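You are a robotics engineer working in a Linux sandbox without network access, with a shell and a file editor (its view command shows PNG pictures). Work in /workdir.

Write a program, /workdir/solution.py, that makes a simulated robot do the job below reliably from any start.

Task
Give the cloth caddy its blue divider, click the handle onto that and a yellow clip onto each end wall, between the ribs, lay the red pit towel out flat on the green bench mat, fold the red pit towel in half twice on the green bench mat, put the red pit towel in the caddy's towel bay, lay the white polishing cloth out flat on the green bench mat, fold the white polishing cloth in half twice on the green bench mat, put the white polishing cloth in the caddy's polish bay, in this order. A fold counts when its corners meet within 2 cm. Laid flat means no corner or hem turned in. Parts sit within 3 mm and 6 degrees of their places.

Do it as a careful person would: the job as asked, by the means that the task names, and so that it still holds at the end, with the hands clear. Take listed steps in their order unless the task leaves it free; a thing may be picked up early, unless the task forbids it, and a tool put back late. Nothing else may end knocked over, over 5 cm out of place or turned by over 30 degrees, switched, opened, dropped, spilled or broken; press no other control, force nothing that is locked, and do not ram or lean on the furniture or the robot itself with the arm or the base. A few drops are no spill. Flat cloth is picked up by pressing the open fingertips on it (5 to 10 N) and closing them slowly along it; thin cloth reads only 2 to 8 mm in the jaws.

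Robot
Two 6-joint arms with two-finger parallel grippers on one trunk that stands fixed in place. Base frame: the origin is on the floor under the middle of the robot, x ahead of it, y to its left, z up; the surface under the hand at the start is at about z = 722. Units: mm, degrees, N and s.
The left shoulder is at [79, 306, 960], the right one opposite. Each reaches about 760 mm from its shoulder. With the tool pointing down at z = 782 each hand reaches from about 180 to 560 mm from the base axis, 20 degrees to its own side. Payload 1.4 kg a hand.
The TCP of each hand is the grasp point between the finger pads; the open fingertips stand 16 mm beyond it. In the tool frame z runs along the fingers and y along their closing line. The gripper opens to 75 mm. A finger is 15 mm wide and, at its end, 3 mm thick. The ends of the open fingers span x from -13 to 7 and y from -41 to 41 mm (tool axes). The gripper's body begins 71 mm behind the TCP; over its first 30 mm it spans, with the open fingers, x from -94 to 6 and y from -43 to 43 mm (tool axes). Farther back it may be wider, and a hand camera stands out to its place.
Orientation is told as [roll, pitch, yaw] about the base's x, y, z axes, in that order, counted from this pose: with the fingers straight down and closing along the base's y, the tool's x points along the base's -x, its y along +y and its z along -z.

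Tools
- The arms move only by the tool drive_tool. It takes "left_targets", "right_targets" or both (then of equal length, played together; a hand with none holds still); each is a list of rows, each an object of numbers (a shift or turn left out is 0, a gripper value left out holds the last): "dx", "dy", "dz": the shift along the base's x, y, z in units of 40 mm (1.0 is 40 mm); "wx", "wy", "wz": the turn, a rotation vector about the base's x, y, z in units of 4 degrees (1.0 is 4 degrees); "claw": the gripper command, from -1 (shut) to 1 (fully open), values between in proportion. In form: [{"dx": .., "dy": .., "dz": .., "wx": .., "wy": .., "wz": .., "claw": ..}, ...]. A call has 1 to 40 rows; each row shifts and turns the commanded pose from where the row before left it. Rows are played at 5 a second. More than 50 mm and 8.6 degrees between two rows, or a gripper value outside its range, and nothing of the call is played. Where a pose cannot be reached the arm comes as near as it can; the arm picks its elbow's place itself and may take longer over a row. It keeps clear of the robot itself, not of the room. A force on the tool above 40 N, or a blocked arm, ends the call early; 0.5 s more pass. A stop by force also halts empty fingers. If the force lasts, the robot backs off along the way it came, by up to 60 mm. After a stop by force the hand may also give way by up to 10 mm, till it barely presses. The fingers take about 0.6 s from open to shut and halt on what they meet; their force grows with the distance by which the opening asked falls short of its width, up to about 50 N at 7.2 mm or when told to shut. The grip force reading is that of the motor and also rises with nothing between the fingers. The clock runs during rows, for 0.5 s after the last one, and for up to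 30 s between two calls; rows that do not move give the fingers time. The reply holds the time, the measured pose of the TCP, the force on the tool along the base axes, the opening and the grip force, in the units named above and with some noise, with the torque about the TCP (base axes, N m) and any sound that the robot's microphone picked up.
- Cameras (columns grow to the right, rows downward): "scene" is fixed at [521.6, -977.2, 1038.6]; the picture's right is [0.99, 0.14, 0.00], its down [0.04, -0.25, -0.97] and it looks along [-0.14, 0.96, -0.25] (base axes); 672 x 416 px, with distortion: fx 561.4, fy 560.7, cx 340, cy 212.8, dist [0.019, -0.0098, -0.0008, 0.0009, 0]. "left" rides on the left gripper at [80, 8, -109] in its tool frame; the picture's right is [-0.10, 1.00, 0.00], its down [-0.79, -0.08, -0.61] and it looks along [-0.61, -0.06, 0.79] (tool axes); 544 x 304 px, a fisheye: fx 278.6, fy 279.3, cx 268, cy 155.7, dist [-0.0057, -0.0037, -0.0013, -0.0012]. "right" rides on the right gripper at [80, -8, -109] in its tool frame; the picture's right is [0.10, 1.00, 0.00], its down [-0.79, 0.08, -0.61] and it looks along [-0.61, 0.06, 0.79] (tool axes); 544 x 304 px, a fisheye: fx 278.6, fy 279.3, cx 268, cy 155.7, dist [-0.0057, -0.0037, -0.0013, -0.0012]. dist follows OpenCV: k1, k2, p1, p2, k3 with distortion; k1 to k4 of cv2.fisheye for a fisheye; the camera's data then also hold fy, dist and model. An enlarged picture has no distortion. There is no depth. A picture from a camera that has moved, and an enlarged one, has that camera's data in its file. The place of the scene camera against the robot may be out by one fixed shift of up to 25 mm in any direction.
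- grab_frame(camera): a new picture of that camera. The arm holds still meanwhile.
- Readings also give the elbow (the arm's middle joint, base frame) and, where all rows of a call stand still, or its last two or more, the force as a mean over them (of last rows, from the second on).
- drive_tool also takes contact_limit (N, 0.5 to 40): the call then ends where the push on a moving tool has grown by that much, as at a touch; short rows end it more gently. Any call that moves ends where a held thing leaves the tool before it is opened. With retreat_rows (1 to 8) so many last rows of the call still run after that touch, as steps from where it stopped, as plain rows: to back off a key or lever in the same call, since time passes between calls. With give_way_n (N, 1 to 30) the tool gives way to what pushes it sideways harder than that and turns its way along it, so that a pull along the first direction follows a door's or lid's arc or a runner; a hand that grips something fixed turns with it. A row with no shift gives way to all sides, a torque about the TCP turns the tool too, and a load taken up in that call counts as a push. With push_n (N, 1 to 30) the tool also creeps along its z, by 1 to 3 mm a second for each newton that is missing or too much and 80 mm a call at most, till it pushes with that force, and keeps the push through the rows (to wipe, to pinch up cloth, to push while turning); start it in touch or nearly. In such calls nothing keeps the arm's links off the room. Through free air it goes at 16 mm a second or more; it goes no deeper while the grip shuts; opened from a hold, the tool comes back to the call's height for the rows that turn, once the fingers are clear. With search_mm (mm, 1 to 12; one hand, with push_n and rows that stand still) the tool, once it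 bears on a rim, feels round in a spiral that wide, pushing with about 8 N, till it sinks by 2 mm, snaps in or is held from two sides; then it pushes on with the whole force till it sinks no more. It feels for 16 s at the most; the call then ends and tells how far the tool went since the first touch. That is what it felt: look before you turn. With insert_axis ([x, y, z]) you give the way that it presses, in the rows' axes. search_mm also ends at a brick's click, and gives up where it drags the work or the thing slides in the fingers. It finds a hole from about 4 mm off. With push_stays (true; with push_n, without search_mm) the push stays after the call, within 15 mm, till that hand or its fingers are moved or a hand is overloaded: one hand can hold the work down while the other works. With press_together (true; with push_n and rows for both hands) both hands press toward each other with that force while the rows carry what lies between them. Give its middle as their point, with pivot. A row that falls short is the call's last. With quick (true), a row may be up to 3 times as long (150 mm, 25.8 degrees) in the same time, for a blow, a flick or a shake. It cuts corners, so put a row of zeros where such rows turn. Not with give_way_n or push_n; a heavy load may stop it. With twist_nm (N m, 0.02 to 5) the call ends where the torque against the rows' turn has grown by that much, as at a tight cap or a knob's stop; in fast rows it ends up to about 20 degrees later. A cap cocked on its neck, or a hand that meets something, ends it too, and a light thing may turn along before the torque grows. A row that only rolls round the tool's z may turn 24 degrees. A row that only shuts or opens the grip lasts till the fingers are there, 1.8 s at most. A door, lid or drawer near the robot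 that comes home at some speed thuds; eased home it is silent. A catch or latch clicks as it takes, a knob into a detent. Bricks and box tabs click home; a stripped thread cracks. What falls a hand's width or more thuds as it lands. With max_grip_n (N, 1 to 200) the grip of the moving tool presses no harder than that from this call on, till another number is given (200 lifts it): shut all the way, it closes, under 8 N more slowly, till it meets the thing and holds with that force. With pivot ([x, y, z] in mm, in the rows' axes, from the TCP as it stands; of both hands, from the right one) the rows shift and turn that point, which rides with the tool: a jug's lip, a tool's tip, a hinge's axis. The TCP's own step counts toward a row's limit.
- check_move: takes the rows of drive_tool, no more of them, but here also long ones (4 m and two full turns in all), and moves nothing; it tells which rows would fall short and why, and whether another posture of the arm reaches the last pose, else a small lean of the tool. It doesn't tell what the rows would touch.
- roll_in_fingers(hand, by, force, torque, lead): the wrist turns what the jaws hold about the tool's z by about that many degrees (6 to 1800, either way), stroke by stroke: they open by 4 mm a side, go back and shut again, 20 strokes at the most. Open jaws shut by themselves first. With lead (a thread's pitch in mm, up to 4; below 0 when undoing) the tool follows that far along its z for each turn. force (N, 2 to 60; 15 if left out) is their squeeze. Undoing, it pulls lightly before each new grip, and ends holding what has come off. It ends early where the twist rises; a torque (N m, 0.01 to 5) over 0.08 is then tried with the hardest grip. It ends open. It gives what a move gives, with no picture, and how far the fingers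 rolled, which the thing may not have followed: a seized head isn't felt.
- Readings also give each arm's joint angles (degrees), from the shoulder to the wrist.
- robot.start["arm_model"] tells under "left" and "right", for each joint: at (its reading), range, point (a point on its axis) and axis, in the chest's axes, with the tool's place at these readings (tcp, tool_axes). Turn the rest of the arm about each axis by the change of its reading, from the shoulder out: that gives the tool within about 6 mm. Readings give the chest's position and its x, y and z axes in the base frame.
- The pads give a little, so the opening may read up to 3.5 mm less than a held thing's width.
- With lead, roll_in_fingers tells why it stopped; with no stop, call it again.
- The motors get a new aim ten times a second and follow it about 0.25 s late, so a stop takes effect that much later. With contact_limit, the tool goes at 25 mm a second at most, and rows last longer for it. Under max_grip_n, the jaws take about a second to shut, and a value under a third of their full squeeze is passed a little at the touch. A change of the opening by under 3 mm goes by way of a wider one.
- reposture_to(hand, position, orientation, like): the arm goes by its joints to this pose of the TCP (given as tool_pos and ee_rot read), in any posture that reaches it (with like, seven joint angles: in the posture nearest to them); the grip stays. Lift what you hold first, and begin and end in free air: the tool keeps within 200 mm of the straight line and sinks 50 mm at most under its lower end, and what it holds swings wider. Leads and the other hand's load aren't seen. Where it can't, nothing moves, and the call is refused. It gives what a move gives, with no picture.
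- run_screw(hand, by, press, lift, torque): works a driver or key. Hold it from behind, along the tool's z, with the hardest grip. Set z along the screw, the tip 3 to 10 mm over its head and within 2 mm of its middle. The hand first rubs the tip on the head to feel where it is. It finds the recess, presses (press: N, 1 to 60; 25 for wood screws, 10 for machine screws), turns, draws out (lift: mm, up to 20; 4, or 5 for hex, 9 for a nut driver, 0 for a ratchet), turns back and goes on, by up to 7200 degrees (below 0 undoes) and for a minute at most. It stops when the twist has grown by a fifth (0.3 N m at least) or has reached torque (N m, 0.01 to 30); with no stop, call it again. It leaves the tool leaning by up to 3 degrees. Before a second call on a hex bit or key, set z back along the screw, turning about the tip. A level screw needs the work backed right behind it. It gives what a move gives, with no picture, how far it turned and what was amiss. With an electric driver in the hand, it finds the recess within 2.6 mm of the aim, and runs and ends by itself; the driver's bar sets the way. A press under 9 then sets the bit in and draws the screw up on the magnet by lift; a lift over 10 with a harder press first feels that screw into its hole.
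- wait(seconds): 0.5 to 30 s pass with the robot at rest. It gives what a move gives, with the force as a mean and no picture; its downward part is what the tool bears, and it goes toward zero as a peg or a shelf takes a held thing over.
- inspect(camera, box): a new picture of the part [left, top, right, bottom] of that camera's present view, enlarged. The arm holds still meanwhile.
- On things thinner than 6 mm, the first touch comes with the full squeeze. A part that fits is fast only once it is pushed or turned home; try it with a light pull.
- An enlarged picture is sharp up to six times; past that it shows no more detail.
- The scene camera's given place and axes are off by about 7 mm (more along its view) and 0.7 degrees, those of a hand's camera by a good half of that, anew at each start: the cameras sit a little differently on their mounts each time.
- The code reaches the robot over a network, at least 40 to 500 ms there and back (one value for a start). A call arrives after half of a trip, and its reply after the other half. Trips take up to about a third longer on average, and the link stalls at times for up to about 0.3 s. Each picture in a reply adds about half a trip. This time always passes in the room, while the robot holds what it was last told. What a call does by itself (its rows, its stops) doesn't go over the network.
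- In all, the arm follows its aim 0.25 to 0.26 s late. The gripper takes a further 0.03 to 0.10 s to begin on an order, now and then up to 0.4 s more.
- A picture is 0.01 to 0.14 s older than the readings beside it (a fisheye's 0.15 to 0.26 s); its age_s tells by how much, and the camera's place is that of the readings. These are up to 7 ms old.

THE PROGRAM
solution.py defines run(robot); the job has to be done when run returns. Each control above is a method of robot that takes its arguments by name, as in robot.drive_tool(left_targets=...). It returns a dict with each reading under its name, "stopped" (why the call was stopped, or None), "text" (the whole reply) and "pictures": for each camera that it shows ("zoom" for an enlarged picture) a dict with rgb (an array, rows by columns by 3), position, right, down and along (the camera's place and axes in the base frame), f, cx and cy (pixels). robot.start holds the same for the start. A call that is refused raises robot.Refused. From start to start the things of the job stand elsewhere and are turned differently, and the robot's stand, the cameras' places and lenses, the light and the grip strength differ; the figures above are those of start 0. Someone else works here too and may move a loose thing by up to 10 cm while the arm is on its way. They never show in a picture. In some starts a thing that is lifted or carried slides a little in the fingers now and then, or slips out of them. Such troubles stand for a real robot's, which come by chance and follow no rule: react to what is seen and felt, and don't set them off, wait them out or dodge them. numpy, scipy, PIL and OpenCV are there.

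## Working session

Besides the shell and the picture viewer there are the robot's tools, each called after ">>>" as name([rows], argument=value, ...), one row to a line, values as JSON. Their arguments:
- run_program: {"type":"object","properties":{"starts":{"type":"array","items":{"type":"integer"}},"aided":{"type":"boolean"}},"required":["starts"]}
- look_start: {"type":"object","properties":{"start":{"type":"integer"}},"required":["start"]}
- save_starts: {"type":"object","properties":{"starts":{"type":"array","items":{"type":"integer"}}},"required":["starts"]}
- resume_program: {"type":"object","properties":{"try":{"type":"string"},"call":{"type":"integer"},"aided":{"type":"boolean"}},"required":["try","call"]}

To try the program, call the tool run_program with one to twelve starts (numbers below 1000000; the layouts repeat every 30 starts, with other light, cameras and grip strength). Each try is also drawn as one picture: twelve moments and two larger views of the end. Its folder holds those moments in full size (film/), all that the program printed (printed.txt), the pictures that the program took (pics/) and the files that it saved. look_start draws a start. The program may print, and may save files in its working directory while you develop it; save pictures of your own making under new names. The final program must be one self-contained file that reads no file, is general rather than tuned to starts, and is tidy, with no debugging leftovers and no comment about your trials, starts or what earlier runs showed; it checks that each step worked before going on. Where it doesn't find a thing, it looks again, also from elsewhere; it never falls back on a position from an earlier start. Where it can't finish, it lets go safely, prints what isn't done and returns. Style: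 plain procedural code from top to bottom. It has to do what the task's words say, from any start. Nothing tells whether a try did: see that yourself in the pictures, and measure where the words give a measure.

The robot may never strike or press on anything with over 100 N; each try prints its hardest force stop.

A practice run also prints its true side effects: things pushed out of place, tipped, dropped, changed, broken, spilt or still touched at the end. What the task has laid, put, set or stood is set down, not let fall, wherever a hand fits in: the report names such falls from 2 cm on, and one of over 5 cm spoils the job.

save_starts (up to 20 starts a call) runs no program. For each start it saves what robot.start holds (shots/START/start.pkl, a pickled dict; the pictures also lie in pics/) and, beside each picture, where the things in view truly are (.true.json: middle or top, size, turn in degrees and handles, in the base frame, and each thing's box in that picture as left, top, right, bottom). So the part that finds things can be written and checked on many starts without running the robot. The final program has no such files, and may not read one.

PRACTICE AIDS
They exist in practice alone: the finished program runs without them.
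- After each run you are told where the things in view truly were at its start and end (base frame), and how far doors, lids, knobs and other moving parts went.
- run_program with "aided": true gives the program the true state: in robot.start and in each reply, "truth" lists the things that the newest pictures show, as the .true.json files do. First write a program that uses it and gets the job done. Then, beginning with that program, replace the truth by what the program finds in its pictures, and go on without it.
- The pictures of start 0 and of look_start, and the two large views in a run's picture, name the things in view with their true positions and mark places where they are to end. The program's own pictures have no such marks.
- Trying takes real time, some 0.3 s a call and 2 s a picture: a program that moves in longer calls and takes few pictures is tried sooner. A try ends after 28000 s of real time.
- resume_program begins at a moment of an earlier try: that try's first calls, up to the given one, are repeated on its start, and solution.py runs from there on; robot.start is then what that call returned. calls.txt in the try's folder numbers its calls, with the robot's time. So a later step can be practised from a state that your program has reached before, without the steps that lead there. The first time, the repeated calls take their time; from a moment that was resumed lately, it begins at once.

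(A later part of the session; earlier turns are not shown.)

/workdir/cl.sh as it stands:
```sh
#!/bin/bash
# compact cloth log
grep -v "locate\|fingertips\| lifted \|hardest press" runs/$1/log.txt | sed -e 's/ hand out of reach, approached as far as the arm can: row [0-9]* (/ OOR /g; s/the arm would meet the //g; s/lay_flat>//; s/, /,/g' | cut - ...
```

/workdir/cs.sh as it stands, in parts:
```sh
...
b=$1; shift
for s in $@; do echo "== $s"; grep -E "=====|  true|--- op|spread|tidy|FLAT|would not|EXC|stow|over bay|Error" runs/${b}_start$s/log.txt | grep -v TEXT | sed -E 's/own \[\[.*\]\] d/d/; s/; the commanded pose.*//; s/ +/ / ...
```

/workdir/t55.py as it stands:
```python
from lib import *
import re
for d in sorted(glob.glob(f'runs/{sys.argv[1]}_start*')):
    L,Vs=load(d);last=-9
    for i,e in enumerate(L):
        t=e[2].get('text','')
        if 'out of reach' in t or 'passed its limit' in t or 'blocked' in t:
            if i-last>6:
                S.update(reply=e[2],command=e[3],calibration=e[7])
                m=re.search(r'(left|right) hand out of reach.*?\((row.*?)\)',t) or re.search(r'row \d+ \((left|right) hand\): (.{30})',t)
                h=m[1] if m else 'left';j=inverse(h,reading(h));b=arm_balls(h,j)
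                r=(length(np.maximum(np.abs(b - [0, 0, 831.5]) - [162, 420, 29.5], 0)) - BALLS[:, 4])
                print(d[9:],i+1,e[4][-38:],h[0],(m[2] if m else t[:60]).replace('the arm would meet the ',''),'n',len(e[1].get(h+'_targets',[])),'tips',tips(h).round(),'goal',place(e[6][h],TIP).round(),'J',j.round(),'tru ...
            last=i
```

```bash
cd /workdir; cat src/e12.py; cat src/dbg.py
```

```text
LIMIT=2150
class Late(Exception): pass
def late(t):
    if time.time()-T0>t or S['reply']['time_s']>t*.5: raise Late()
def draw(n,shape):
    late(1600)
    V['span'],V['beyond']=[(44,0),(56,0)][RNG.integers(2)]
    V['press'],V['share']=[(2,1),(2,-1)][RNG.integers(2)];S['squeeze']=int(RNG.choice([12,22,200]))
    log('--- op',n,S['reply']['time_s'],*[V[k] for k in('span','share')],S['squeeze'])
def stow_variant(real):
    V['stow']=RNG.choice(['mid','loose','crease']);V['at']=30 if V['stow']=='mid' else 45
    V['press'],V['share'],V['on']=0,.5,6;S['squeeze']=int(RNG.choice([14,25]))
    log('===== stow',S['reply']['time_s'],'real' if real else 'trial',V['stow'],S['squeeze'])
def stack(cloth,m,w,what):
    shape=see_cloth(cloth,m,4);c=four_sides(shape,w)[0];look_closer(shape,(2*c[3]+c.mean(0))/3,85)
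    o=own(cloth)[V['order']];B=np.c_[w,np.cross(w,UP)];q=(o-V.setdefault('o0',o[1]))@B
    log('STACK',what,'gap',round(gaps_now(cloth,2)),*q.round().astype(int),'z',(o[:,2]-724).round().astype(int),TRUTH[cloth['name']][0]['lies_open']);return shape,o,q
def do(cloth,last):
    V.update(tries=12,draw=draw,hybrid=True);S['cloth']=cloth;shape=see_cloth(cloth,on_mat(70,-250))
    for round_ in range(4):
        if round_:
            late(1500);V['span']=44;log('===== unfold',S['reply']['time_s']);shape=see_cloth(cloth,work_spot())
            if shape['open']<.7: drag_out(cloth,shape,on_mat(90,-160));shape=see_cloth(cloth,work_spot())
        try: shape=lay_flat(cloth,shape);log('FLAT')
        except RuntimeError as e:
            log(e);shape=see_cloth(cloth,work_spot())
            if shape['open']<.93: continue
        red=cloth['colour']=='red';k=(START//2+last+round_)%6
        hem=(['margin','both','margin','both','margin','both'] if red else ['margin','both','margin','margin','margin','margin'])[k]
        V.update(overlap=4.5,tilt=-9,wipe=RNG.choice([4,7]),span2=66,hem=hem,short=4 if hem=='margin' and k<3 else -3,brush=30,jog=RNG.choice([2,5]),margin=10)
        S['squeeze']=int(RNG.choice([14,25]))
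        late(1800);log('===== fold',cloth['colour'],S['reply']['time_s'],hem,{k:V[k] for k in('short','wipe','jog')},S['squeeze'])
        way=frame('mat')[1]@yaw(155)[:,0];mid=on_mat(np.clip(395-frame('mat')[0][0],-38,5),12);V['T']=list(np.argsort(own(cloth)[:,0])[2:])
        if not first_fold(cloth,shape,mid,way): continue
        got=square_up(cloth,mid,-way)
        if not got: continue
        late(1950);V['brush']=8;log('===== fold2',S['reply']['time_s'])
        w=yaw(16)[:,0];m2=mid+[0,10,0];V['loose']=3;V.pop('o0',0)
        if not second_fold(cloth,*got,m2,-w): continue
        shape,o,q=stack(cloth,m2,w,'fold')
        if gaps_now(cloth,2)>75 and not MOCK: continue
        for i in range(5):
            late(2020);rec=q.max(0)-q[3];over=np.array([q[j]-q[k] for j in range(4) for k in range(j)]).max(0)
            if i<2 or over.max()>7:
                k=i if i<2 else int(over.argmax());depth=np.clip(np.ptp(q[:,k])+6,14,45);even_out(shape,w,k,depth);what='jog%d %d'%(k,depth)
            elif rec.max()>8:
                k=int(rec.argmax());out=np.cross(w,UP);what='wipe%d %d'%(k,rec[k]+12)
                draw_along([at_height(o[3]-20*(w+out),MAT_TOP+3.5*cloth['layer'])],min(rec[k]+12,35)*[w,out][k],V['wipe'])
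            else: break
            shape,o,q=stack(cloth,m2,w,what)
        note_scene()
        if time.time()-T0<1850 and last:
            stow_variant(False);m2=on_mat(-20,20);stow(cloth,shape,w,m2);shape=see_cloth(cloth,m2,4)
            w=yaw(45)@unit((own(cloth).mean(0)-shape['middle'])*FLAT) if not MOCK else w
        late(2040);stow_variant(True);bay=place(frame('caddy'),[BAY[cloth['bay']],0,FLOOR]);stow(cloth,shape,w,bay)
        park('right');travel('left',sight_pose('left',bay,260),75);stagger();look('left');note_cloth(cloth,'stowed')
        return True
def main(robot):
    begin(robot);survey()
    S['holder']=((on_mat(190,75,30),np.eye(3)),np.array([30.,180,64]))
    S['fitted']=[((np.array([0,0,746.]),yaw(90)),PLATE),((np.array([0,0,777.]),yaw(90)),TAB),((np.array([0,0,788.]),yaw(90)),SIZE['handle'])]
    jobs=[POLISHER,TOWEL][::1 if START%2 else -1]
    try:
        if do(jobs[0],False): late(1400);do(jobs[1],True)
    except Late: log('LATE')
import pickle, time, os, threading, traceback, sys
cv2.setNumThreads(1)
np.set_printoptions(suppress=True,linewidth=200,precision=1,floatmode='fixed')
LOG=[];VIEWS=[];TRUTH={};T0=time.time()
START=int(os.getcwd().split('start')[-1].split('_')[0])
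def log(*a):
    with open('log.txt','a') as f: print(len(LOG),*[round(x,2) if isinstance(x,float) else {k:round(float(y),2) for k,y in x.items()} if isinstance(x,dict) else x for x in a],file=f)
class Spy:
    def __init__(s,robot): s.r=robot;s.start=robot.start;s.Refused=robot.Refused;s.note(robot.start)
    def note(s,r):
        for n in {t['name'] for t in r.get('truth',[])}: TRUTH[n]=[t for t in r['truth'] if t['name']==n]
    def __getattr__(s,name):
        def f(**k):
            t=time.time();r=getattr(s.r,name)(**k);s.note(r)
            d={a:b for a,b in r.items() if a!='pictures'}
            who='>'.join(x.name for x in traceback.extract_stack()[:-1] if x.name in globals() and x.name not in('run','main','play','look'))
            LOG.append((name,k,d,dict(S['command']),who,time.time()-t,{h:goal(h) for h in SIDE},S['calibration'].copy()))
            if 'left_tool_pos' in r:
                x=[l for l in r['text'].split('\n') if l and not l.startswith(('left_','right_','chest','time','left joints','right joints','stops so'))]
                if x and not all('mean' in l for l in x): log('TEXT',who,x)
            return r
        return f
def note(*a): log(*a)
NAMES={'clip':'yellow label clip','handle':'carrying handle','divider':'blue divider'}
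def true_part(name,near):
    c=TRUTH['cloth caddy'][0];C=(np.array(c['centre'])*FLAT,yaw(c['yaw']+90))
    t=min(TRUTH[NAMES[name]],key=lambda t:length(local(C,t['centre'])-near))
    return local(C,t['centre']),t['yaw']-c['yaw']-90,t.get('tilt')
def note_part(views,name,pose,share):
    for v in views: v.setdefault('parts',[]).append((name,pose))
    q=compose(invert(frame('caddy')),pose);x=[q[0]]
    if NAMES[name] in TRUTH: p,a,t=true_part(name,q[0]);x=['err',q[0]-p,wrap(bearing(q[1][:,0])-a,180),'tilt',t,np.degrees(np.arccos(min(1,q[1][2,2])))]
    log('fit',name,share,*x)
def note_truth(what,name,seat,felt):
    x=[]
    if NAMES[name] in TRUTH: p,a,t=true_part(name,seat[0]);x=['true',p-seat[0],wrap(a-90,180),t]
    log(what,name,'felt',felt,*x)
def note_carries(cs):
    for c in cs: log('carry',c['hand'],c['name'],'cost',c['cost'],'w',c['width'],'tilt',np.degrees(np.arcsin(-c['grip'][1][2,0])),place(c['grip'],TIP),c['target'][0])
_look=look
def look(hand,box=AHEAD):
    v=_look(hand,box);v['call']=len(LOG);v['who']=LOG[-1][4];v['gap']=opening(hand);v['tools']={h:tool(h) for h in SIDE}
    flush();VIEWS.append(v);return v
def flush():
    for i,v in enumerate(VIEWS):
        if 'rgb' in v and i<len(VIEWS)-2: VIEWS[i]={a:b for a,b in v.items() if a not in('rgb','hidden')}
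    if VIEWS: VIEWS[-1].setdefault('cal',S['calibration'].copy())
def dump():
    flush();pickle.dump((LOG,[{a:b for a,b in v.items() if a not in('rgb','hidden')} for v in VIEWS],{k:v for k,v in S.items() if k not in('robot','reply')}),open('log.pkl','wb'))
def run(robot):
    def dog(): log('WATCHDOG'); dump(); os._exit(3)
    t=threading.Timer(LIMIT,dog); t.daemon=True; t.start()
    try: main(Spy(robot))
    except Exception: log('EXC',traceback.format_exc()[-700:])
    finally: log('END sim',S['reply']['time_s'],'real',time.time()-T0,'cpu',time.process_time()); dump(); t.cancel()
def offset(): return frame('caddy')[0]-np.array(TRUTH['cloth caddy'][0]['centre'])*FLAT
def own(cloth): return np.array(TRUTH[cloth['name']][0]['own_corners'])+offset()
def note_cloth(cloth,what):
    S['robot'].grab_frame(camera='scene');log_cloth(cloth,what)
def log_cloth(cloth,what):
    t=TRUTH[cloth['name']][0];c=own(cloth)
    log(what,'open',t['lies_open'],'top',t['top_z'],'own',(c-on_mat(0,0)).round().astype(int).tolist(),'d',[int(length((c[i]-c[j])*FLAT)) for i,j in((0,1),(1,2),(2,3),(3,0),(0,2),(1,3))])
def note_shape(cloth,shape):
    S['cloth']=cloth;c,s=four_sides(shape);shape['view']['cloth']=dict(cloth,own=own(cloth),outline=shape['outline'],truth=TRUTH[cloth['name']][0]);shape['view']['pinches']=S['pinched']=[]
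    log('SHAPE',shape['open'],shape['whole'],'stray',float(s),sides_of(c));log_cloth(cloth,'  true')
RNG=np.random.default_rng(START)
def rel(p): return (np.array(p)-on_mat(0,0)).round().astype(int).tolist()
def note_pressed(*a): pass
def note_scene(): S['robot'].grab_frame(camera='scene')
def note_pinch(what,ps):
    if what=='shut': S['pinched']+=[(p['inner'],p['outer']) for p in ps]
    for p in ps:
        h=p['hand'];o=unit((p['outer']-p['inner'])*FLAT);d=tips(h)-p['inner']
        if what=='shut': log(what,h,'open',opening(h),'tilt',round(np.degrees(np.arccos(min(1,-p['pose'][1][2,2])))),'dir',round(bearing(o)),'off',np.array([d@o,np.cross(o,d)[2],tips(h)[2]-724]),'Fz',S['reply'][h+'_wrist_force'][2],S['reply'][h+'_grasp_force'])
    if what!='shut': log(what,[opening(p['hand']) for p in ps],rel(own(S['cloth'])))
def note_held(what,ps,*a): log(what,[(rel(tips(p['hand'])),opening(p['hand'])) for p in ps],'own',rel(own(S['cloth'])),*a)
def note_tips(cloth,ts):
    c=own(cloth)
    for t in ts:
        d=length((c-t['point'])*FLAT);t['id']=int(d.argmin()) if d.min()<24 else -1
    log('tips',[(t['id'],round(float(t['likeness']),1)) for t in ts])
def note_pair(a,b):
    return V.get('oracle',0)*((a['id']>=0)+(b['id']>=0)+2*(min(a['id'],b['id'])>=0 and (a['id']-b['id'])%2)-1)
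def note_style(p,line):
    o=unit(p['outer']-p['inner']);w={'along':line,'across':np.cross(line,UP),'diag':p['inward'],'trans':np.cross(p['inward'],UP)}[V['style']]
    return 5*(1-(o@w)**2)
def note_attempt(n,shape):
    if 'draw' in V: V['draw'](n,shape)
def restore(robot,run,call):
    L,_,st=pickle.load(open(f'/workdir/runs/{run}/log.pkl','rb'));S.clear();S.update(st);e=L[call-1]
    k=max(i for i in range(call) if 'left_tool_pos' in L[i][2])
    for x in L[:call]: robot.note(x[2])
    S.update(robot=robot,reply=L[k][2],command=dict(e[3]),calibration=e[7].copy(),queue={h:[] for h in SIDE},pinched=[],held={})
    S['reply']=robot.wait(seconds=0.5)
    for h in SIDE:
        c=S['command'][h];forget_command(h);S['command'][h]=c;S['claw'][h]=opening(h)
def oc(cloth): return np.array(TRUTH[cloth['name']][0]['own_corners'])
def note_wipe(ps):
    S['pinched']+=[(p['inner'],p['inner']+p['stroke']) for p in ps];log('wipe',[(p['hand'][0],rel(p['inner'])[:2],p['stroke'][:2].round().tolist(),round(np.degrees(np.arccos(min(1,-p['pose'][1][2,2]))))) for p in ps])
def gaps_now(cloth,n):
    c=oc(cloth);d=length((c[:,None]-c)*FLAT)
    return d.max() if n==2 else min(max(d[0,1],d[2,3]),max(d[1,2],d[3,0]))
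def note_stroke(n,rests,strokes): log('  rest',n,*[np.array([rests[h]@unit(strokes[h]),np.cross(unit(strokes[h]),rests[h])[2],tips(h)[2]-724]) for h in rests])
MOCK='mock' in os.getcwd()
def note_hems(cloth,top,bot):
    u=unit((top[2]-top[0])*FLAT);B=np.c_[np.cross(u,UP),u];o=own(cloth);est=(bot-top)@B;tr=[]
    T=sorted(V['T'],key=lambda i:o[i]@u);Bo=sorted(set(range(4))-set(T),key=lambda i:o[i]@u);V['order']=[T[0],Bo[0],Bo[1],T[1]]
    for k,t,b in zip((0,2),T,Bo):
        tr.append((o[b]-o[t])@B)
        if V.get('hybrid') and not MOCK: top[k,:2]=o[t,:2];bot[k,:2]=o[b,:2]
    if V.get('hybrid') and not MOCK: bot[1]+=u*((tr[0][1]+tr[1][1])/2-est[1,1])/2
    if MOCK: V['mockn']=V.get('mockn',0)+1;top[:]=bot-np.outer([[25,20,12],[5,15,5],[5,V['margin'],5]][(V['mockn']-1)%3],B[:,0])
    log('HEMS est',*est,'true',*tr)
```

```bash
cd /workdir; for s in 120 121 122 123 124 126 127 130 131 137 144 145; do echo "== $s"; grep -E "=====|--- op|spread|tidy|FLAT|would not|EXC|LATE|  true|END" runs/019_start$s/log.txt | grep -v TEXT | sed -E 's/ top .*//; s/ +/ /g; s/true open//; s/\.0 / /g; s/, /,/g; s/--- op [0-9]+ ([0-9]+)[0-9.]*/op \1/; s/^[0-9]+ //; s/np.int64//g; s/ away.*//; s/tidy back.*/back/; s/\[ /[/' | cut -c1-80 | tr '\n' '|'; echo; done
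```

```text
== 120
 0.4|op 49 44 -1 12| 0.91|op 70 44 -1 12|spread 233.25 44.41| 0.91|op 103 44 -1 22|tidy [8.3 29.1 8.7 31.1] 3 76.22 55.25| 0.77|back| 0.77|op 138 56 1 22|spread 235.2 60.4| 0.78|op 167 44 -1 200|spread 231.82 47.91| 0.89|op 194 44 1 200|tidy [13 26.8 4.2 23.8] 3 61.56 43.15| 0.82|back| 0.83|op 233 44 -1 22|spread 236.81 47.78| 0.96|op 261 44 -1 22|tidy [8.6 15.2 3.5 18.0] 1 44.38 49.84| 0.94|back| 0.98| 0.98| 0.98| 0.99|FLAT|===== fold red 375.9 margin {'short': 4.0,'wipe': 7.0,'jog': 2.0} 25| 0.5| 0.5| 0.5| 0.49| 0.51|===== fold2 483.5| 0.32|===== unfold 530.3| 0.32| 0.39|op 563 44 1 22|spread 254.14 45.81| 0.66|op 598 56 1 22|spread 233.22 60.33| 0.88|LATE|END sim 627.4 real 1663.27 cpu 19.57|
== 121
 0.26|op 44 44 -1 22| 0.33|op 64 44 1 200|spread 207.9 46.01| 0.82|op 94 56 -1 22|spread 190.93 38.16| 0.81|op 127 56 -1 200|tidy [31.7 29.4 23.6 25.2] 1 72.73 23.34| 0.7|back| 0.7|op 149 44 1 200|spread 233.93 48.59| 0.86|op 179 44 1 12|tidy [6.2 34.5 13.6 24.7] 1 80 33.76| 0.71|back| 0.92|op 221 44 1 12|tidy [6 22.7 17.5 10.5] 2 48.97 40.34| 0.78|back| 0.84|op 255 56 -1 200|spread 190.24 52.79| 0.82|op 288 44 -1 22|tidy [11.7 19.6 22 29.6] 3 73.28 13.16| 0.76|back| 0.95|op 331 44 1 200|tidy [8.4 11.4 7.2 17.3] 1 36.86 5.39| 0.88|back| 0.99|FLAT|===== fold white 372.9 margin {'short': 4.0,'wipe': 4.0,'jog': 5.0} 25| 0.55| 0.5|===== fold2 433.9| 0.28| 0.27| 0.27| 0.27| 0.27| 0.27|===== stow 554.7 real crease 14|LATE|END sim 583.2 real 1601.87 cpu 20.15|
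== 122
 0.54|op 61 56 -1 12| 0.65|op 86 44 -1 22|spread 193.9 41.84| 0.78|op 121 44 1 12|spread 234.58 44.38| 0.93|op 157 56 1 22|tidy [7.4 33 10.9 7.5] 1 80 52.15| 0.81|back| 0.98|op 209 44 -1 22|tidy [8.3 12.3 3.8 5.9] 0 30.68 55.33| 0.97|back| 1.0|FLAT|===== fold red 259.6 both {'short': -3.0,'wipe': 4.0,'jog': 5.0} 25| 0.51| 0.5| 0.5|===== fold2 369.3| 0.31| 0.29| 0.29| 0.28| 0.28| 0.27|===== stow 506.6 real mid 25|LATE|END sim 538.9 real 1408.41 cpu 13.22|
== 123
 0.27|op 44 44 -1 22| 0.56|op 65 44 -1 12|spread 191.94 47.42| 0.84|op 94 44 1 22|tidy [9.1 27.7 4.5 47.4] 3 80 25.77| 0.71|back| 1.0|op 133 44 1 200|tidy [6.1 5 2.6 8.7] 0 30 57.7| 0.96|back| 0.99|FLAT|===== fold white 172.1 both {'short': -3.0,'wipe': 4.0,'jog': 5.0} 14| 0.49| 0.48| 0.48|===== fold2 267.9| 0.32|===== unfold 309.1| 0.32| 0.43|op 340 44 -1 200|spread 203.45 41.55| 0.73|op 371 56 -1 12|spread 226.08 55.93| 0.78|op 398 56 1 12|spread 234.74 61.47| 0.82|op 436 44 -1 200|spread 234.7 48.49| 0.82|op 463 44 1 200|tidy [8.1 39.5 10.4 45.9] 3 80 28.22| 0.74|back| 0.95|op 508 44 -1 22|tidy [13.2 8.8 3 16.6] 0 40.45 63.75| 0.93|back| 0.94|op 547 56 -1 12|tidy [8.6 10.1 4.2 12.7] 1 34.13 14.77| 0.89|back| 0.98|FLAT|===== fold white 591.3 margin {'short': 4.0,'wipe': 7.0,'jog': 5.0} 14| 0.52| 0.51| 0.51|===== fold2 673.9| 0.28| 0.27| 0.24| 0.23| 0.24| 0.23|===== stow 798.5 real loose 25|LATE|END sim 833.1 real 2134.29 cpu 22.92|
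== 124
 0.51|op 47 56 -1 200| 0.68|op 67 56 -1 200|spread 228.81 57.86| 0.83|op 98 44 -1 200|tidy [7.4 39.5 13.1 51.7] 3 80 21.18| 0.77|back| 0.84|op 142 56 -1 200|spread 247.44 60.68| 0.87|op 171 44 1 200|tidy [9.3 43.6 7.5 31.3] 1 80 34.51| 0.81|back| 0.81|op 193 56 1 22|spread 248.81 61.31| 0.92|op 221 56 1 22|tidy [7 27.6 4.5 31.4] 1 69.19 28.47| 0.85|back| 0.85|op 242 44 -1 12|tidy [7.2 44.2 10.4 42.1] 3 80 58.38| 0.65|back| 0.8|op 288 56 -1 22|spread 247.7 61| 0.86|op 318 44 1 200|tidy [7.3 36.1 13.6 38.2] 3 80 22.36| 0.78|back| 0.93|op 361 56 -1 200|tidy [11.2 14.3 13.3 25.2] 3 64.35 22.27| 0.81|back| 0.81|op 398 56 -1 200|spread 240.61 60.7| 0.88|the red pit towel would not lie flat| 0.88|===== unfold 426.9| 0.88|op 428 56 1 22|tidy [7.8 34.4 6.4 33.4] 1 80 26.01| 0.79|back| 0.93|op 471 44 -1 200|tidy [4.1 20.5 10.6 12.3] 1 54.96 24.04| 0.89|back| 0.89|op 493 56 1 200|tidy [7.5 41.4 7.6 31.0] 1 80 25.56| 0.77|back| 0.92|op 540 44 1 12|spread 230.88 48.7| 0.93|op 569 56 1 200|tidy [8.3 25 4.2 8.4] 1 64 20.3| 0.87|back| 0.97|LATE|END sim 613.9 real 1681.26 cpu 23.14|
== 126
 0.38|op 47 44 1 12| 0.94|op 66 56 -1 12|spread 238.14 61.12| 0.88|op 94 56 -1 12|tidy [9 39.1 10.5 36.3] 3 80 43.47| 0.77|back| 0.8|op 138 44 1 12|spread 240.96 48.91| 0.84|op 166 56 -1 200|tidy [17.4 48.6 12.1 25.3] 1 80 65.0| 0.77|back| 0.93|op 211 56 -1 22|tidy [10.6 11.9 13.9 19.0] 3 51.98 41.45| 0.83|back| 0.93|op 249 56 1 200|tidy [14.3 10.5 15.1 22.5] 2 44.2 50.35| 0.93|back| 0.93|op 285 56 1 12|spread 235.85 61.3| 0.97|op 313 44 1 12|tidy [2.7 28.8 9.3 5.6] 1 71.7 45.16| 0.87|back| 0.99|op 357 44 1 12|tidy [3 14 2.9 8.6] 3 31.21 40.17| 1.0|FLAT|===== fold red 379.6 both {'short': -3.0,'wipe': 4.0,'jog': 2.0} 25| 0.51| 0.5| 0.5|===== fold2 493.1| 0.28| 0.24| 0.24| 0.24| 0.25| 0.25|=====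 stow 614.1 real mid 25|LATE|END sim 641.2 real 1713.83 cpu 18.83|
== 127
 0.27|op 50 56 1 22| 0.46|op 71 44 1 12|spread 279.3 36.43| 0.47|op 107 56 -1 200|spread 153.46 59.95| 0.42|op 140 44 1 22| 0.35|op 166 56 -1 12|spread 223.35 52.17| 0.54|op 197 56 -1 12|spread 245.32 49.03| 0.47|op 232 44 1 12|spread 231.71 49.96| 0.51|op 267 56 1 12| 0.41|op 295 44 -1 200|spread 182.7 49.22| 0.62|op 329 44 1 200|spread 226.86 48.09| 0.82|op 361 44 1 22|tidy [14.9 43.1 6.6 33.6] 1 80 45.29| 0.55|back| 0.84|op 405 56 -1 22|tidy [38.8 47.9 7.7 15.7] 1 80 56.13| 0.59|back| 0.78|the white polishing cloth would not lie flat| 0.78|===== unfold 458.0| 0.78|op 462 56 1 200|spread 214.4 59.44| 0.82|op 496 56 1 12|tidy [8.8 40.6 9.3 38.8] 3 80 31.02| 0.71|back| 0.93|op 545 44 -1 12|tidy [12.7 12.3 5 18.4] 0 39.31 63.63| 0.96|back| 0.97|FLAT|===== fold white 588 margin {'short': -3.0,'wipe': 7.0,'jog': 5.0} 14| 0.51| 0.5| 0.47|===== fold2 692.4| 0.31|LATE|END sim 755.7 real 2027.05 cpu 23.36|
== 130
 0.46|op 57 56 1 22| 0.55|op 79 44 -1 12|spread 231.5 45.5| 0.88|op 113 56 1 200|tidy [4.2 31.8 11 30.8] 3 75.65 49.44| 0.73|back| 0.73|op 156 56 -1 22|spread 242.4 59.77| 0.89|op 185 56 1 200|tidy [6 32.9 8.8 37.1] 3 80 49.38| 0.76|back| 0.78|op 235 56 -1 200|spread 235.41 58.76| 0.85|op 265 56 1 12|tidy [10.1 43.2 7.5 36.0] 3 80 50.75| 0.74|back| 0.76|op 311 44 1 200|spread 235.18 46.37| 0.91|op 340 44 -1 22|tidy [15.4 17.5 5.9 31.4] 3 76.81 52.89| 0.75|back| 0.75|op 382 44 -1 200|spread 244.94 47.95| 0.9|op 418 44 1 22|tidy [9.6 28 5.5 29.8] 1 69.91 47.62| 0.84|back| 0.99|FLAT|===== fold red 471.8 both {'short': -3.0,'wipe': 4.0,'jog': 2.0} 14| 0.5| 0.5| 0.5|===== fold2 616.7| 0.31|LATE|END sim 666.2 real 1638.29 cpu 17.73|
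== 131
 0.25|op 52 44 -1 12| 0.47|op 75 56 -1 22|spread 178.79 69.99| 0.55|op 106 56 1 22|spread 238.92 61.08| 0.86|op 140 44 -1 200|tidy [5.6 25.1 5 23.4] 3 60.86 35.92| 0.77|back| 0.94|op 189 44 -1 200|tidy [6.7 11.8 10.1 23.1] 3 60.16 45.59| 0.79|back| 0.91|op 230 56 1 22|tidy [8 14.3 18.1 45.5] 3 80 79.68| 1.0|back| 0.96|op 281 44 -1 200|spread 246.85 49.49| 0.88|op 309 56 -1 200|tidy [8.3 29.5 8.5 21.8] 1 73 47.24| 0.73|back| 0.98|FLAT|===== fold white 357.5 margin {'short': -3.0,'wipe': 4.0,'jog': 5.0} 25| 0.53| 0.49| 0.49|===== fold2 466.5| 0.3|===== unfold 523.5| 0.3| 0.44|op 553 44 1 22|spread 279.58 44.04| 0.45|op 581 44 1 12|spread 173.9 51.15| 0.85|LATE|END sim 613.4 real 1629.6 cpu 19.02|
== 137
 0.26|op 56 44 -1 12| 0.51|op 80 44 -1 22| 0.49|op 113 44 -1 22|spread 242.77 46.61| 0.87|op 150 44 1 22|tidy [6.1 31.9 5.5 31.5] 1 77.87 53.23| 0.69|back| 1.0|FLAT|===== fold white 191.9 margin {'short': 4.0,'wipe': 4.0,'jog': 5.0} 14| 0.52| 0.49| 0.49| 0.53| 0.6|===== fold2 300.1| 0.35|===== unfold 387.1| 0.35| 0.61|op 414 44 1 12|spread 235.8 41.93| 0.79|op 450 56 1 200|spread 237.4 61.29| 0.9|op 479 56 -1 200|tidy [8 35 4.5 8.2] 1 80 55.83| 0.69|back| 0.93|op 521 44 -1 12|tidy [3 25.1 9 11.7] 1 64.17 67.44| 0.91|back| 0.96|op 565 56 -1 12|tidy [4.2 17.1 12.8 10.3] 2 39.64 33.69| 0.82|back| 0.98|FLAT|===== fold white 604.5 margin {'short': -3.0,'wipe': 4.0,'jog': 2.0} 14| 0.53| 0.53| 0.52| 0.51| 0.5|===== fold2 730.8| 0.28|LATE|END sim 779.5 real 2019.89 cpu 21.13|
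== 144
 0.51|op 55 44 -1 12| 0.7|op 79 44 -1 12|spread 203.26 38.58| 0.84|op 115 44 1 22|tidy [17.5 33.8 12.5 23.8] 1 80 102.21| 0.76|back| 0.8|op 157 44 1 12|spread 230.87 46.36| 0.9|op 188 56 -1 200|tidy [10.5 27 6.4 22.5] 1 68 49.55| 0.83|back| 0.95|op 241 56 1 22|tidy [6.7 23.1 16.2 14.8] 2 46.35 40.08| 0.86|back| 0.99|FLAT|===== fold red 289.7 margin {'short': 4.0,'wipe': 4.0,'jog': 2.0} 25| 0.55| 0.53| 0.52|===== fold2 366.3| 0.29| 0.29| 0.29| 0.27| 0.28| 0.28|===== stow 519.8 real mid 14|LATE|END sim 551.6 real 1512.65 cpu 14.4|
== 145
 0.25|op 58 56 -1 12| 0.54|op 82 44 1 200|spread 226.72 48.03| 0.53|op 114 56 1 200|spread 241.34 60.7| 0.87|op 147 56 -1 200|tidy [5.8 22.8 8.9 38.1] 3 80 42.62| 0.69|back| 0.91|op 198 44 1 12|spread 242.07 48.74| 0.89|op 229 56 -1 12|tidy [4.7 31.6 11.8 26.7] 1 77.21 50.42| 0.74|back| 0.97|op 284 44 -1 12|tidy [6.7 16.4 6.2 7.5] 1 46.89 61.89| 0.92|back| 0.99|FLAT|===== fold white 329.6 margin {'short': 4.0,'wipe': 4.0,'jog': 2.0} 14| 0.49| 0.48| 0.47| 0.49| 0.47|===== fold2 452.2|===== unfold 505.5| 0.45| 0.45|op 536 44 1 200|spread 232.9 38.83| 0.69|op 569 56 1 12|spread 248.58 61.32| 0.64|op 601 44 -1 200|spread 231.42 45.86| 0.91|LATE|END sim 633.4 real 1629.29 cpu 17.52|
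```

```bash
cd /workdir; cat t60.py; ./cl.sh 019_start130 130 | sed -n 1,75p
```

```text
from lib import *
# top-down maps at given calls: batch start:call ...
ims=[];names=[];cache={}
R=float(sys.argv[2]);cols=int(sys.argv[3])
for a in sys.argv[4:]:
    s,cs=a.split(':');d=f'runs/{sys.argv[1]}_start{s}';L,Vs=load(d)
    for c in cs.split(','):
        k=[i for i,v in enumerate(Vs) if 'cloth' in v and v['call']<=int(c)][-1];cl=Vs[k]['cloth'];v=full(Vs[k])
        m=at_height(cl['outline'].mean(0),730);n=1800//cols;g=ground(m,R,2*R/n).transpose(1,0,2)[::-1,::-1][:n,:n]
        im=np.ascontiguousarray(np.uint8(np.nan_to_num(sample(v['rgb'],project(v,g))))[...,::-1])
        for p in cl['own']: p=sight_crossing(v,p,730);cv2.circle(im,(int(n/2-(p-m)[1]*n/2/R),int(n/2-(p-m)[0]*n/2/R)),3,(255,0,0),-1)
        ims.append(im);names.append('%s:%s %.2f %d'%(s,c,cl['truth']['lies_open'],cl['truth']['top_z']))
while len(ims)%cols: ims.append(ims[0]*0);names.append('')
mont(ims,'/workdir/v/a.png',cols,1,names)
30 SHAPE 0.49 True stray 19.22 [188.4 146.5 212.2 202.8]
30   true open 0.46 top 778.0 own [[97,-265,1],[93,-361,7],[273,-295,1],[210,-139,2]] d [96,191,168,169,178,250]
30 --- op 0 57.2 56 1 22
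30 tips [(1,0.7),(3,0.7),(-1,0.4),(-1,0.2),(-1,0.1),(0,0.2)]
32 shut right open 4.6 tilt 30 dir 37 off [14.1 -0.4  5.8] Fz 5.8 29.5
34 placed [([18,14,16],4.6)] own [[22,-191,1],[49,-226,19],[239,-96,3],[18,21,2]]
37 SHAPE 0.54 True stray inf [252.2 221.2 252.2 221.2]
37   true open 0.55 top 765.0 own [[19,-186,1],[46,-221,19],[238,-96,2],[22,34,3]] d [44,229,252,220,236,256]
37 --- op 1 79.7 44 -1 12
37 tips [(1,0.8),(2,0.9),(3,0.7),(0,0.6),(-1,0.5)]
37 pair 0.68 6.18 3 2
39 shut left open 5.9 tilt 48 dir 51 off [19.0 -2.7  7.4] Fz 10.0 8.9
39 shut right open 10.2 tilt 30 dir 65 off [18.5  0.0  5.6] Fz 5.4 8.7
42 spread 231.5 45.5 away True 147
43 placed [([90,119,17],4.3),([93,-104,14],5.0)] own [[-111,156,3],[-126,-101,3],[97,-119,11],[85,134,1]]
46 SHAPE 0.88 True stray 6.92 [216.9 251.8 243.9 258.0]
46   true open 0.88 top 746.0 own [[-104,157,3],[-126,-100,3],[102,-118,4],[82,135,4]] d [257,228,253,187,343,313]
46 --- op 2 113.2 56 1 200
46 tidy [ 4.2 31.8 11.0 30.8] 3 75.65 49.44
46 wipe [('l',[39,126],[-75.0,6.0],30),('r',[35,-93],[-75.0,6.0],0)]
48   rest 0 [79.2 -0.0  7.5] [79.2  0.0  5.9]
49   rest 1 [24.4  1.1  7.6] [26.4 -0.1  6.9]
50   rest 2 [ 1.1 -0.1  7.6] [6.9 0.2 6.7]
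51   rest 3 [ 1.2 -0.1  7.6] [6.8 0.1 6.7]
52   rest 4 [ 1.1 -0.1  7.6] [ 6.9 -0.3  6.7]
53   rest 5 [ 0.9 -0.1  7.6] [6.8 0.0 6.7]
54   rest 6 [ 0.8 -0.2  7.6] [6.6 0.3 6.6]
58 SHAPE 0.73 True stray 6.85 [184.9 258.0 200.0 252.6]
58   true open 0.73 top 754.0 own [[-103,156,6],[-125,-100,3],[60,-113,4],[70,143,3]] d [256,185,256,173,314,311]
58 tidy back [12.8 70.5  5.3 74.7]
58 wipe [('r',[56,16],[90.0,-8.0],22)]
60   rest 0 [93.4  0.0  6.4]
61   rest 1 [89.1  0.9  4.5]
62 TEXT do>tidy>pull_out>draw_along>send ['stopped in row 4 (right hand): the force on the tool passed its limit at 50 N (the read
65 SHAPE 0.73 True stray 7.68 [185.1 256.1 199.2 253.6]
65   true open 0.73 top 754.0 own [[-103,156,6],[-125,-100,3],[60,-113,4],[70,143,3]] d [256,185,256,173,314,311]
65 --- op 3 156.3 56 -1 22
65 tips [(2,0.9),(1,0.9),(3,0.7),(0,0.3),(-1,0.3),(-1,0.2)]
65 pair 0.77 5.55 3 2
67 shut left open 10.0 tilt 30 dir -2 off [13.5  0.4  8.2] Fz 6.3 18.5
67 shut right open 3.2 tilt 0 dir -8 off [16.7  0.5  6.2] Fz 7.8 57.3
68 spread 242.4 59.77 away True 87
69 placed [([77,125,17],8.3),([82,-116,16],3.9)] own [[-118,139,3],[-123,-119,3],[84,-120,1],[65,132,2]]
72 SHAPE 0.88 True stray 5.79 [213.0 255.8 242.3 259.9]
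72   true open 0.89 top 744.0 own [[-114,140,3],[-121,-119,3],[94,-122,3],[62,131,3]] d [259,215,255,176,334,309]
72 --- op 4 185.0 56 1 200
72 tidy [ 6.0 32.9  8.8 37.1] 3 80.0 49.38
72 wipe [('l',[16,119],[-80.0,1.0],30),('r',[27,-101],[-80.0,1.0],0)]
74   rest 0 [83.5  0.0  7.5] [83.5 -0.0  5.9]
75   rest 1 [26.3  0.4  7.8] [35.6 -4.0  6.5]
76   rest 2 [-0.1 -2.1  7.9] [18.4 -1.1  5.9]
77   rest 3 [-0.3 -2.1  7.9] [18.5 -0.8  6.0]
78   rest 4 [-0.5 -2.1  7.9] [18.4  0.5  5.6]
79   rest 5 [-0.6 -2.2  7.9] [18.5  0.4  5.7]
80   rest 6 [-0.9 -2.3  8.0] [18.6  0.4  5.7]
84 SHAPE 0.74 True stray 10.85 [185.9 246.4 205.9 257.5]
84   true open 0.76 top 753.0 own [[-121,139,6],[-133,-113,3],[69,-121,3],[61,137,3]] d [252,202,258,182,322,316]
84 tidy back [17.7 61.3 10.1 69.0]
84 wipe [('r',[51,7],[82.0,-0.0],0)]
86   rest 0 [85.2 -0.0  6.5]
87   rest 1 [67.3  6.0  6.1]
88   rest 2 [66.5  5.0  6.2]
89   rest 3 [66.9  5.4  5.9]
90   rest 4 [67.0  5.3  5.9]
91   rest 5 [67.0  5.2  5.9]
92   rest 6 [67.0  5.2  5.9]
96 SHAPE 0.76 True stray 15.77 [198.8 241.0 210.0 255.0]
96   true open 0.78 top 757.0 own [[-122,139,5],[-134,-113,3],[70,-122,3],[68,134,3]] d [252,204,256,190,324,319]
96 --- op 5 235.7 56 -1 200
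96 tips [(0,0.6),(2,0.8),(1,0.8),(3,0.8),(-1,0.1)]
96 pair 0.77 4.78 3 2
98 shut left open 5.7 tilt 44 dir -10 off [23.6 -1.2  8.9] Fz 5.7 9.4
98 shut right open 7.8 tilt 0 dir -4 off [22.3 -3.1  5.8] Fz 7.0 21.4
99 spread 235.41 58.76 away True 90
100 placed [([79,119,19],5.4),([83,-115,14],5.4)] own [[-117,141,3],[-120,-117,3],[84,-118,1],[80,136,3]]
```

```bash
cd /workdir; python3 t60.py 019 165 6 130:46,58,65,72,84,96,103,130,150 124:46,58,72,84,96,110,130,150,170; python3 t55.py 019 | cut -c1-220 | head -60
```

```text
start120 62 lay_flat>tidy>pull_out>draw_along>send r the force on the tool passed i n 3 tips [ 504.0 -158.0  733.0] goal [ 595.0 -162.0  723.0] J [ 17.0  46.0  99.0  12.0  78.0 -45.0] trunk 249 6 F [-5.4, -1.4, 1.7] mat 
start124 61 lay_flat>tidy>pull_out>draw_along>send l the force on the tool passed i n 4 tips [ 501.0 -106.0  730.0] goal [554.0 -99.0 723.0] J [-49.0  62.0  75.0  -2.0  73.0  15.0] trunk 163 5 F [-10.0, 6.1, 7.6] mat [ 3
start124 180 lay_flat>tidy>pull_out>draw_along>send r the force on the tool passed i n 5 tips [ 470.0 -215.0  733.0] goal [ 548.0 -220.0  723.0] J [  5.0  39.0 113.0  11.0  89.0  84.0] trunk 212 9 F [-5.2, -0.2, 3.5] mat
start130 62 lay_flat>tidy>pull_out>draw_along>send r the force on the tool passed i n 4 tips [ 487.0 -206.0  732.0] goal [ 599.0 -223.0  723.0] J [  3.0  46.0 100.0  19.0  56.0 -56.0] trunk 251 14 F [-4.6, -1.2, 3.5] mat
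start130 119 lay_flat>tidy>pull_out>draw_along>send r the force on the tool passed i n 5 tips [ 507.0 -221.0  734.0] goal [ 600.0 -219.0  723.0] J [ 18.0  48.0  96.0  25.0  96.0 -82.0] trunk 243 9 F [-4.9, -1.4, 1.9] mat
start130 145 lay_flat>tidy>pull_out>draw_along>send r the force on the tool passed i n 3 tips [ 486.0 -211.0  732.0] goal [ 594.0 -225.0  723.0] J [  3.0  45.0 102.0  15.0  57.0 -46.0] trunk 237 16 F [-4.4, -0.4, 4.0] ma
start131 39 do>lay_flat>spread>pinch_up>send l the arm was blocked; the comma n 15 tips [ 390.0 -254.0  734.0] goal [ 404.0 -245.0  724.0] J [-51.0  91.0  16.0  37.0 130.0  39.0] trunk 112 2 F [0.1, 0.1, 3.0] mat [ 433.0
start131 107 lay_flat>tidy>pull_out>draw_along>send l row 1: robot's body; short by 3.0 mm and 1.0 degrees n 1 tips [ 284.0 -102.0  729.0] goal [253.0 -73.0 723.0] J [-59.0  71.0  47.0  75.0  82.0 -98.0] trunk 40 16 F [3
start144 51 lay_flat>tidy>pull_out>draw_along>send r the force on the tool passed i n 3 tips [ 553.0 -163.0  735.0] goal [ 650.0 -167.0  723.0] J [17.0 53.0 83.0 18.0 97.0 10.0] trunk 242 16 F [-4.6, -1.0, 3.3] mat [ 486
```

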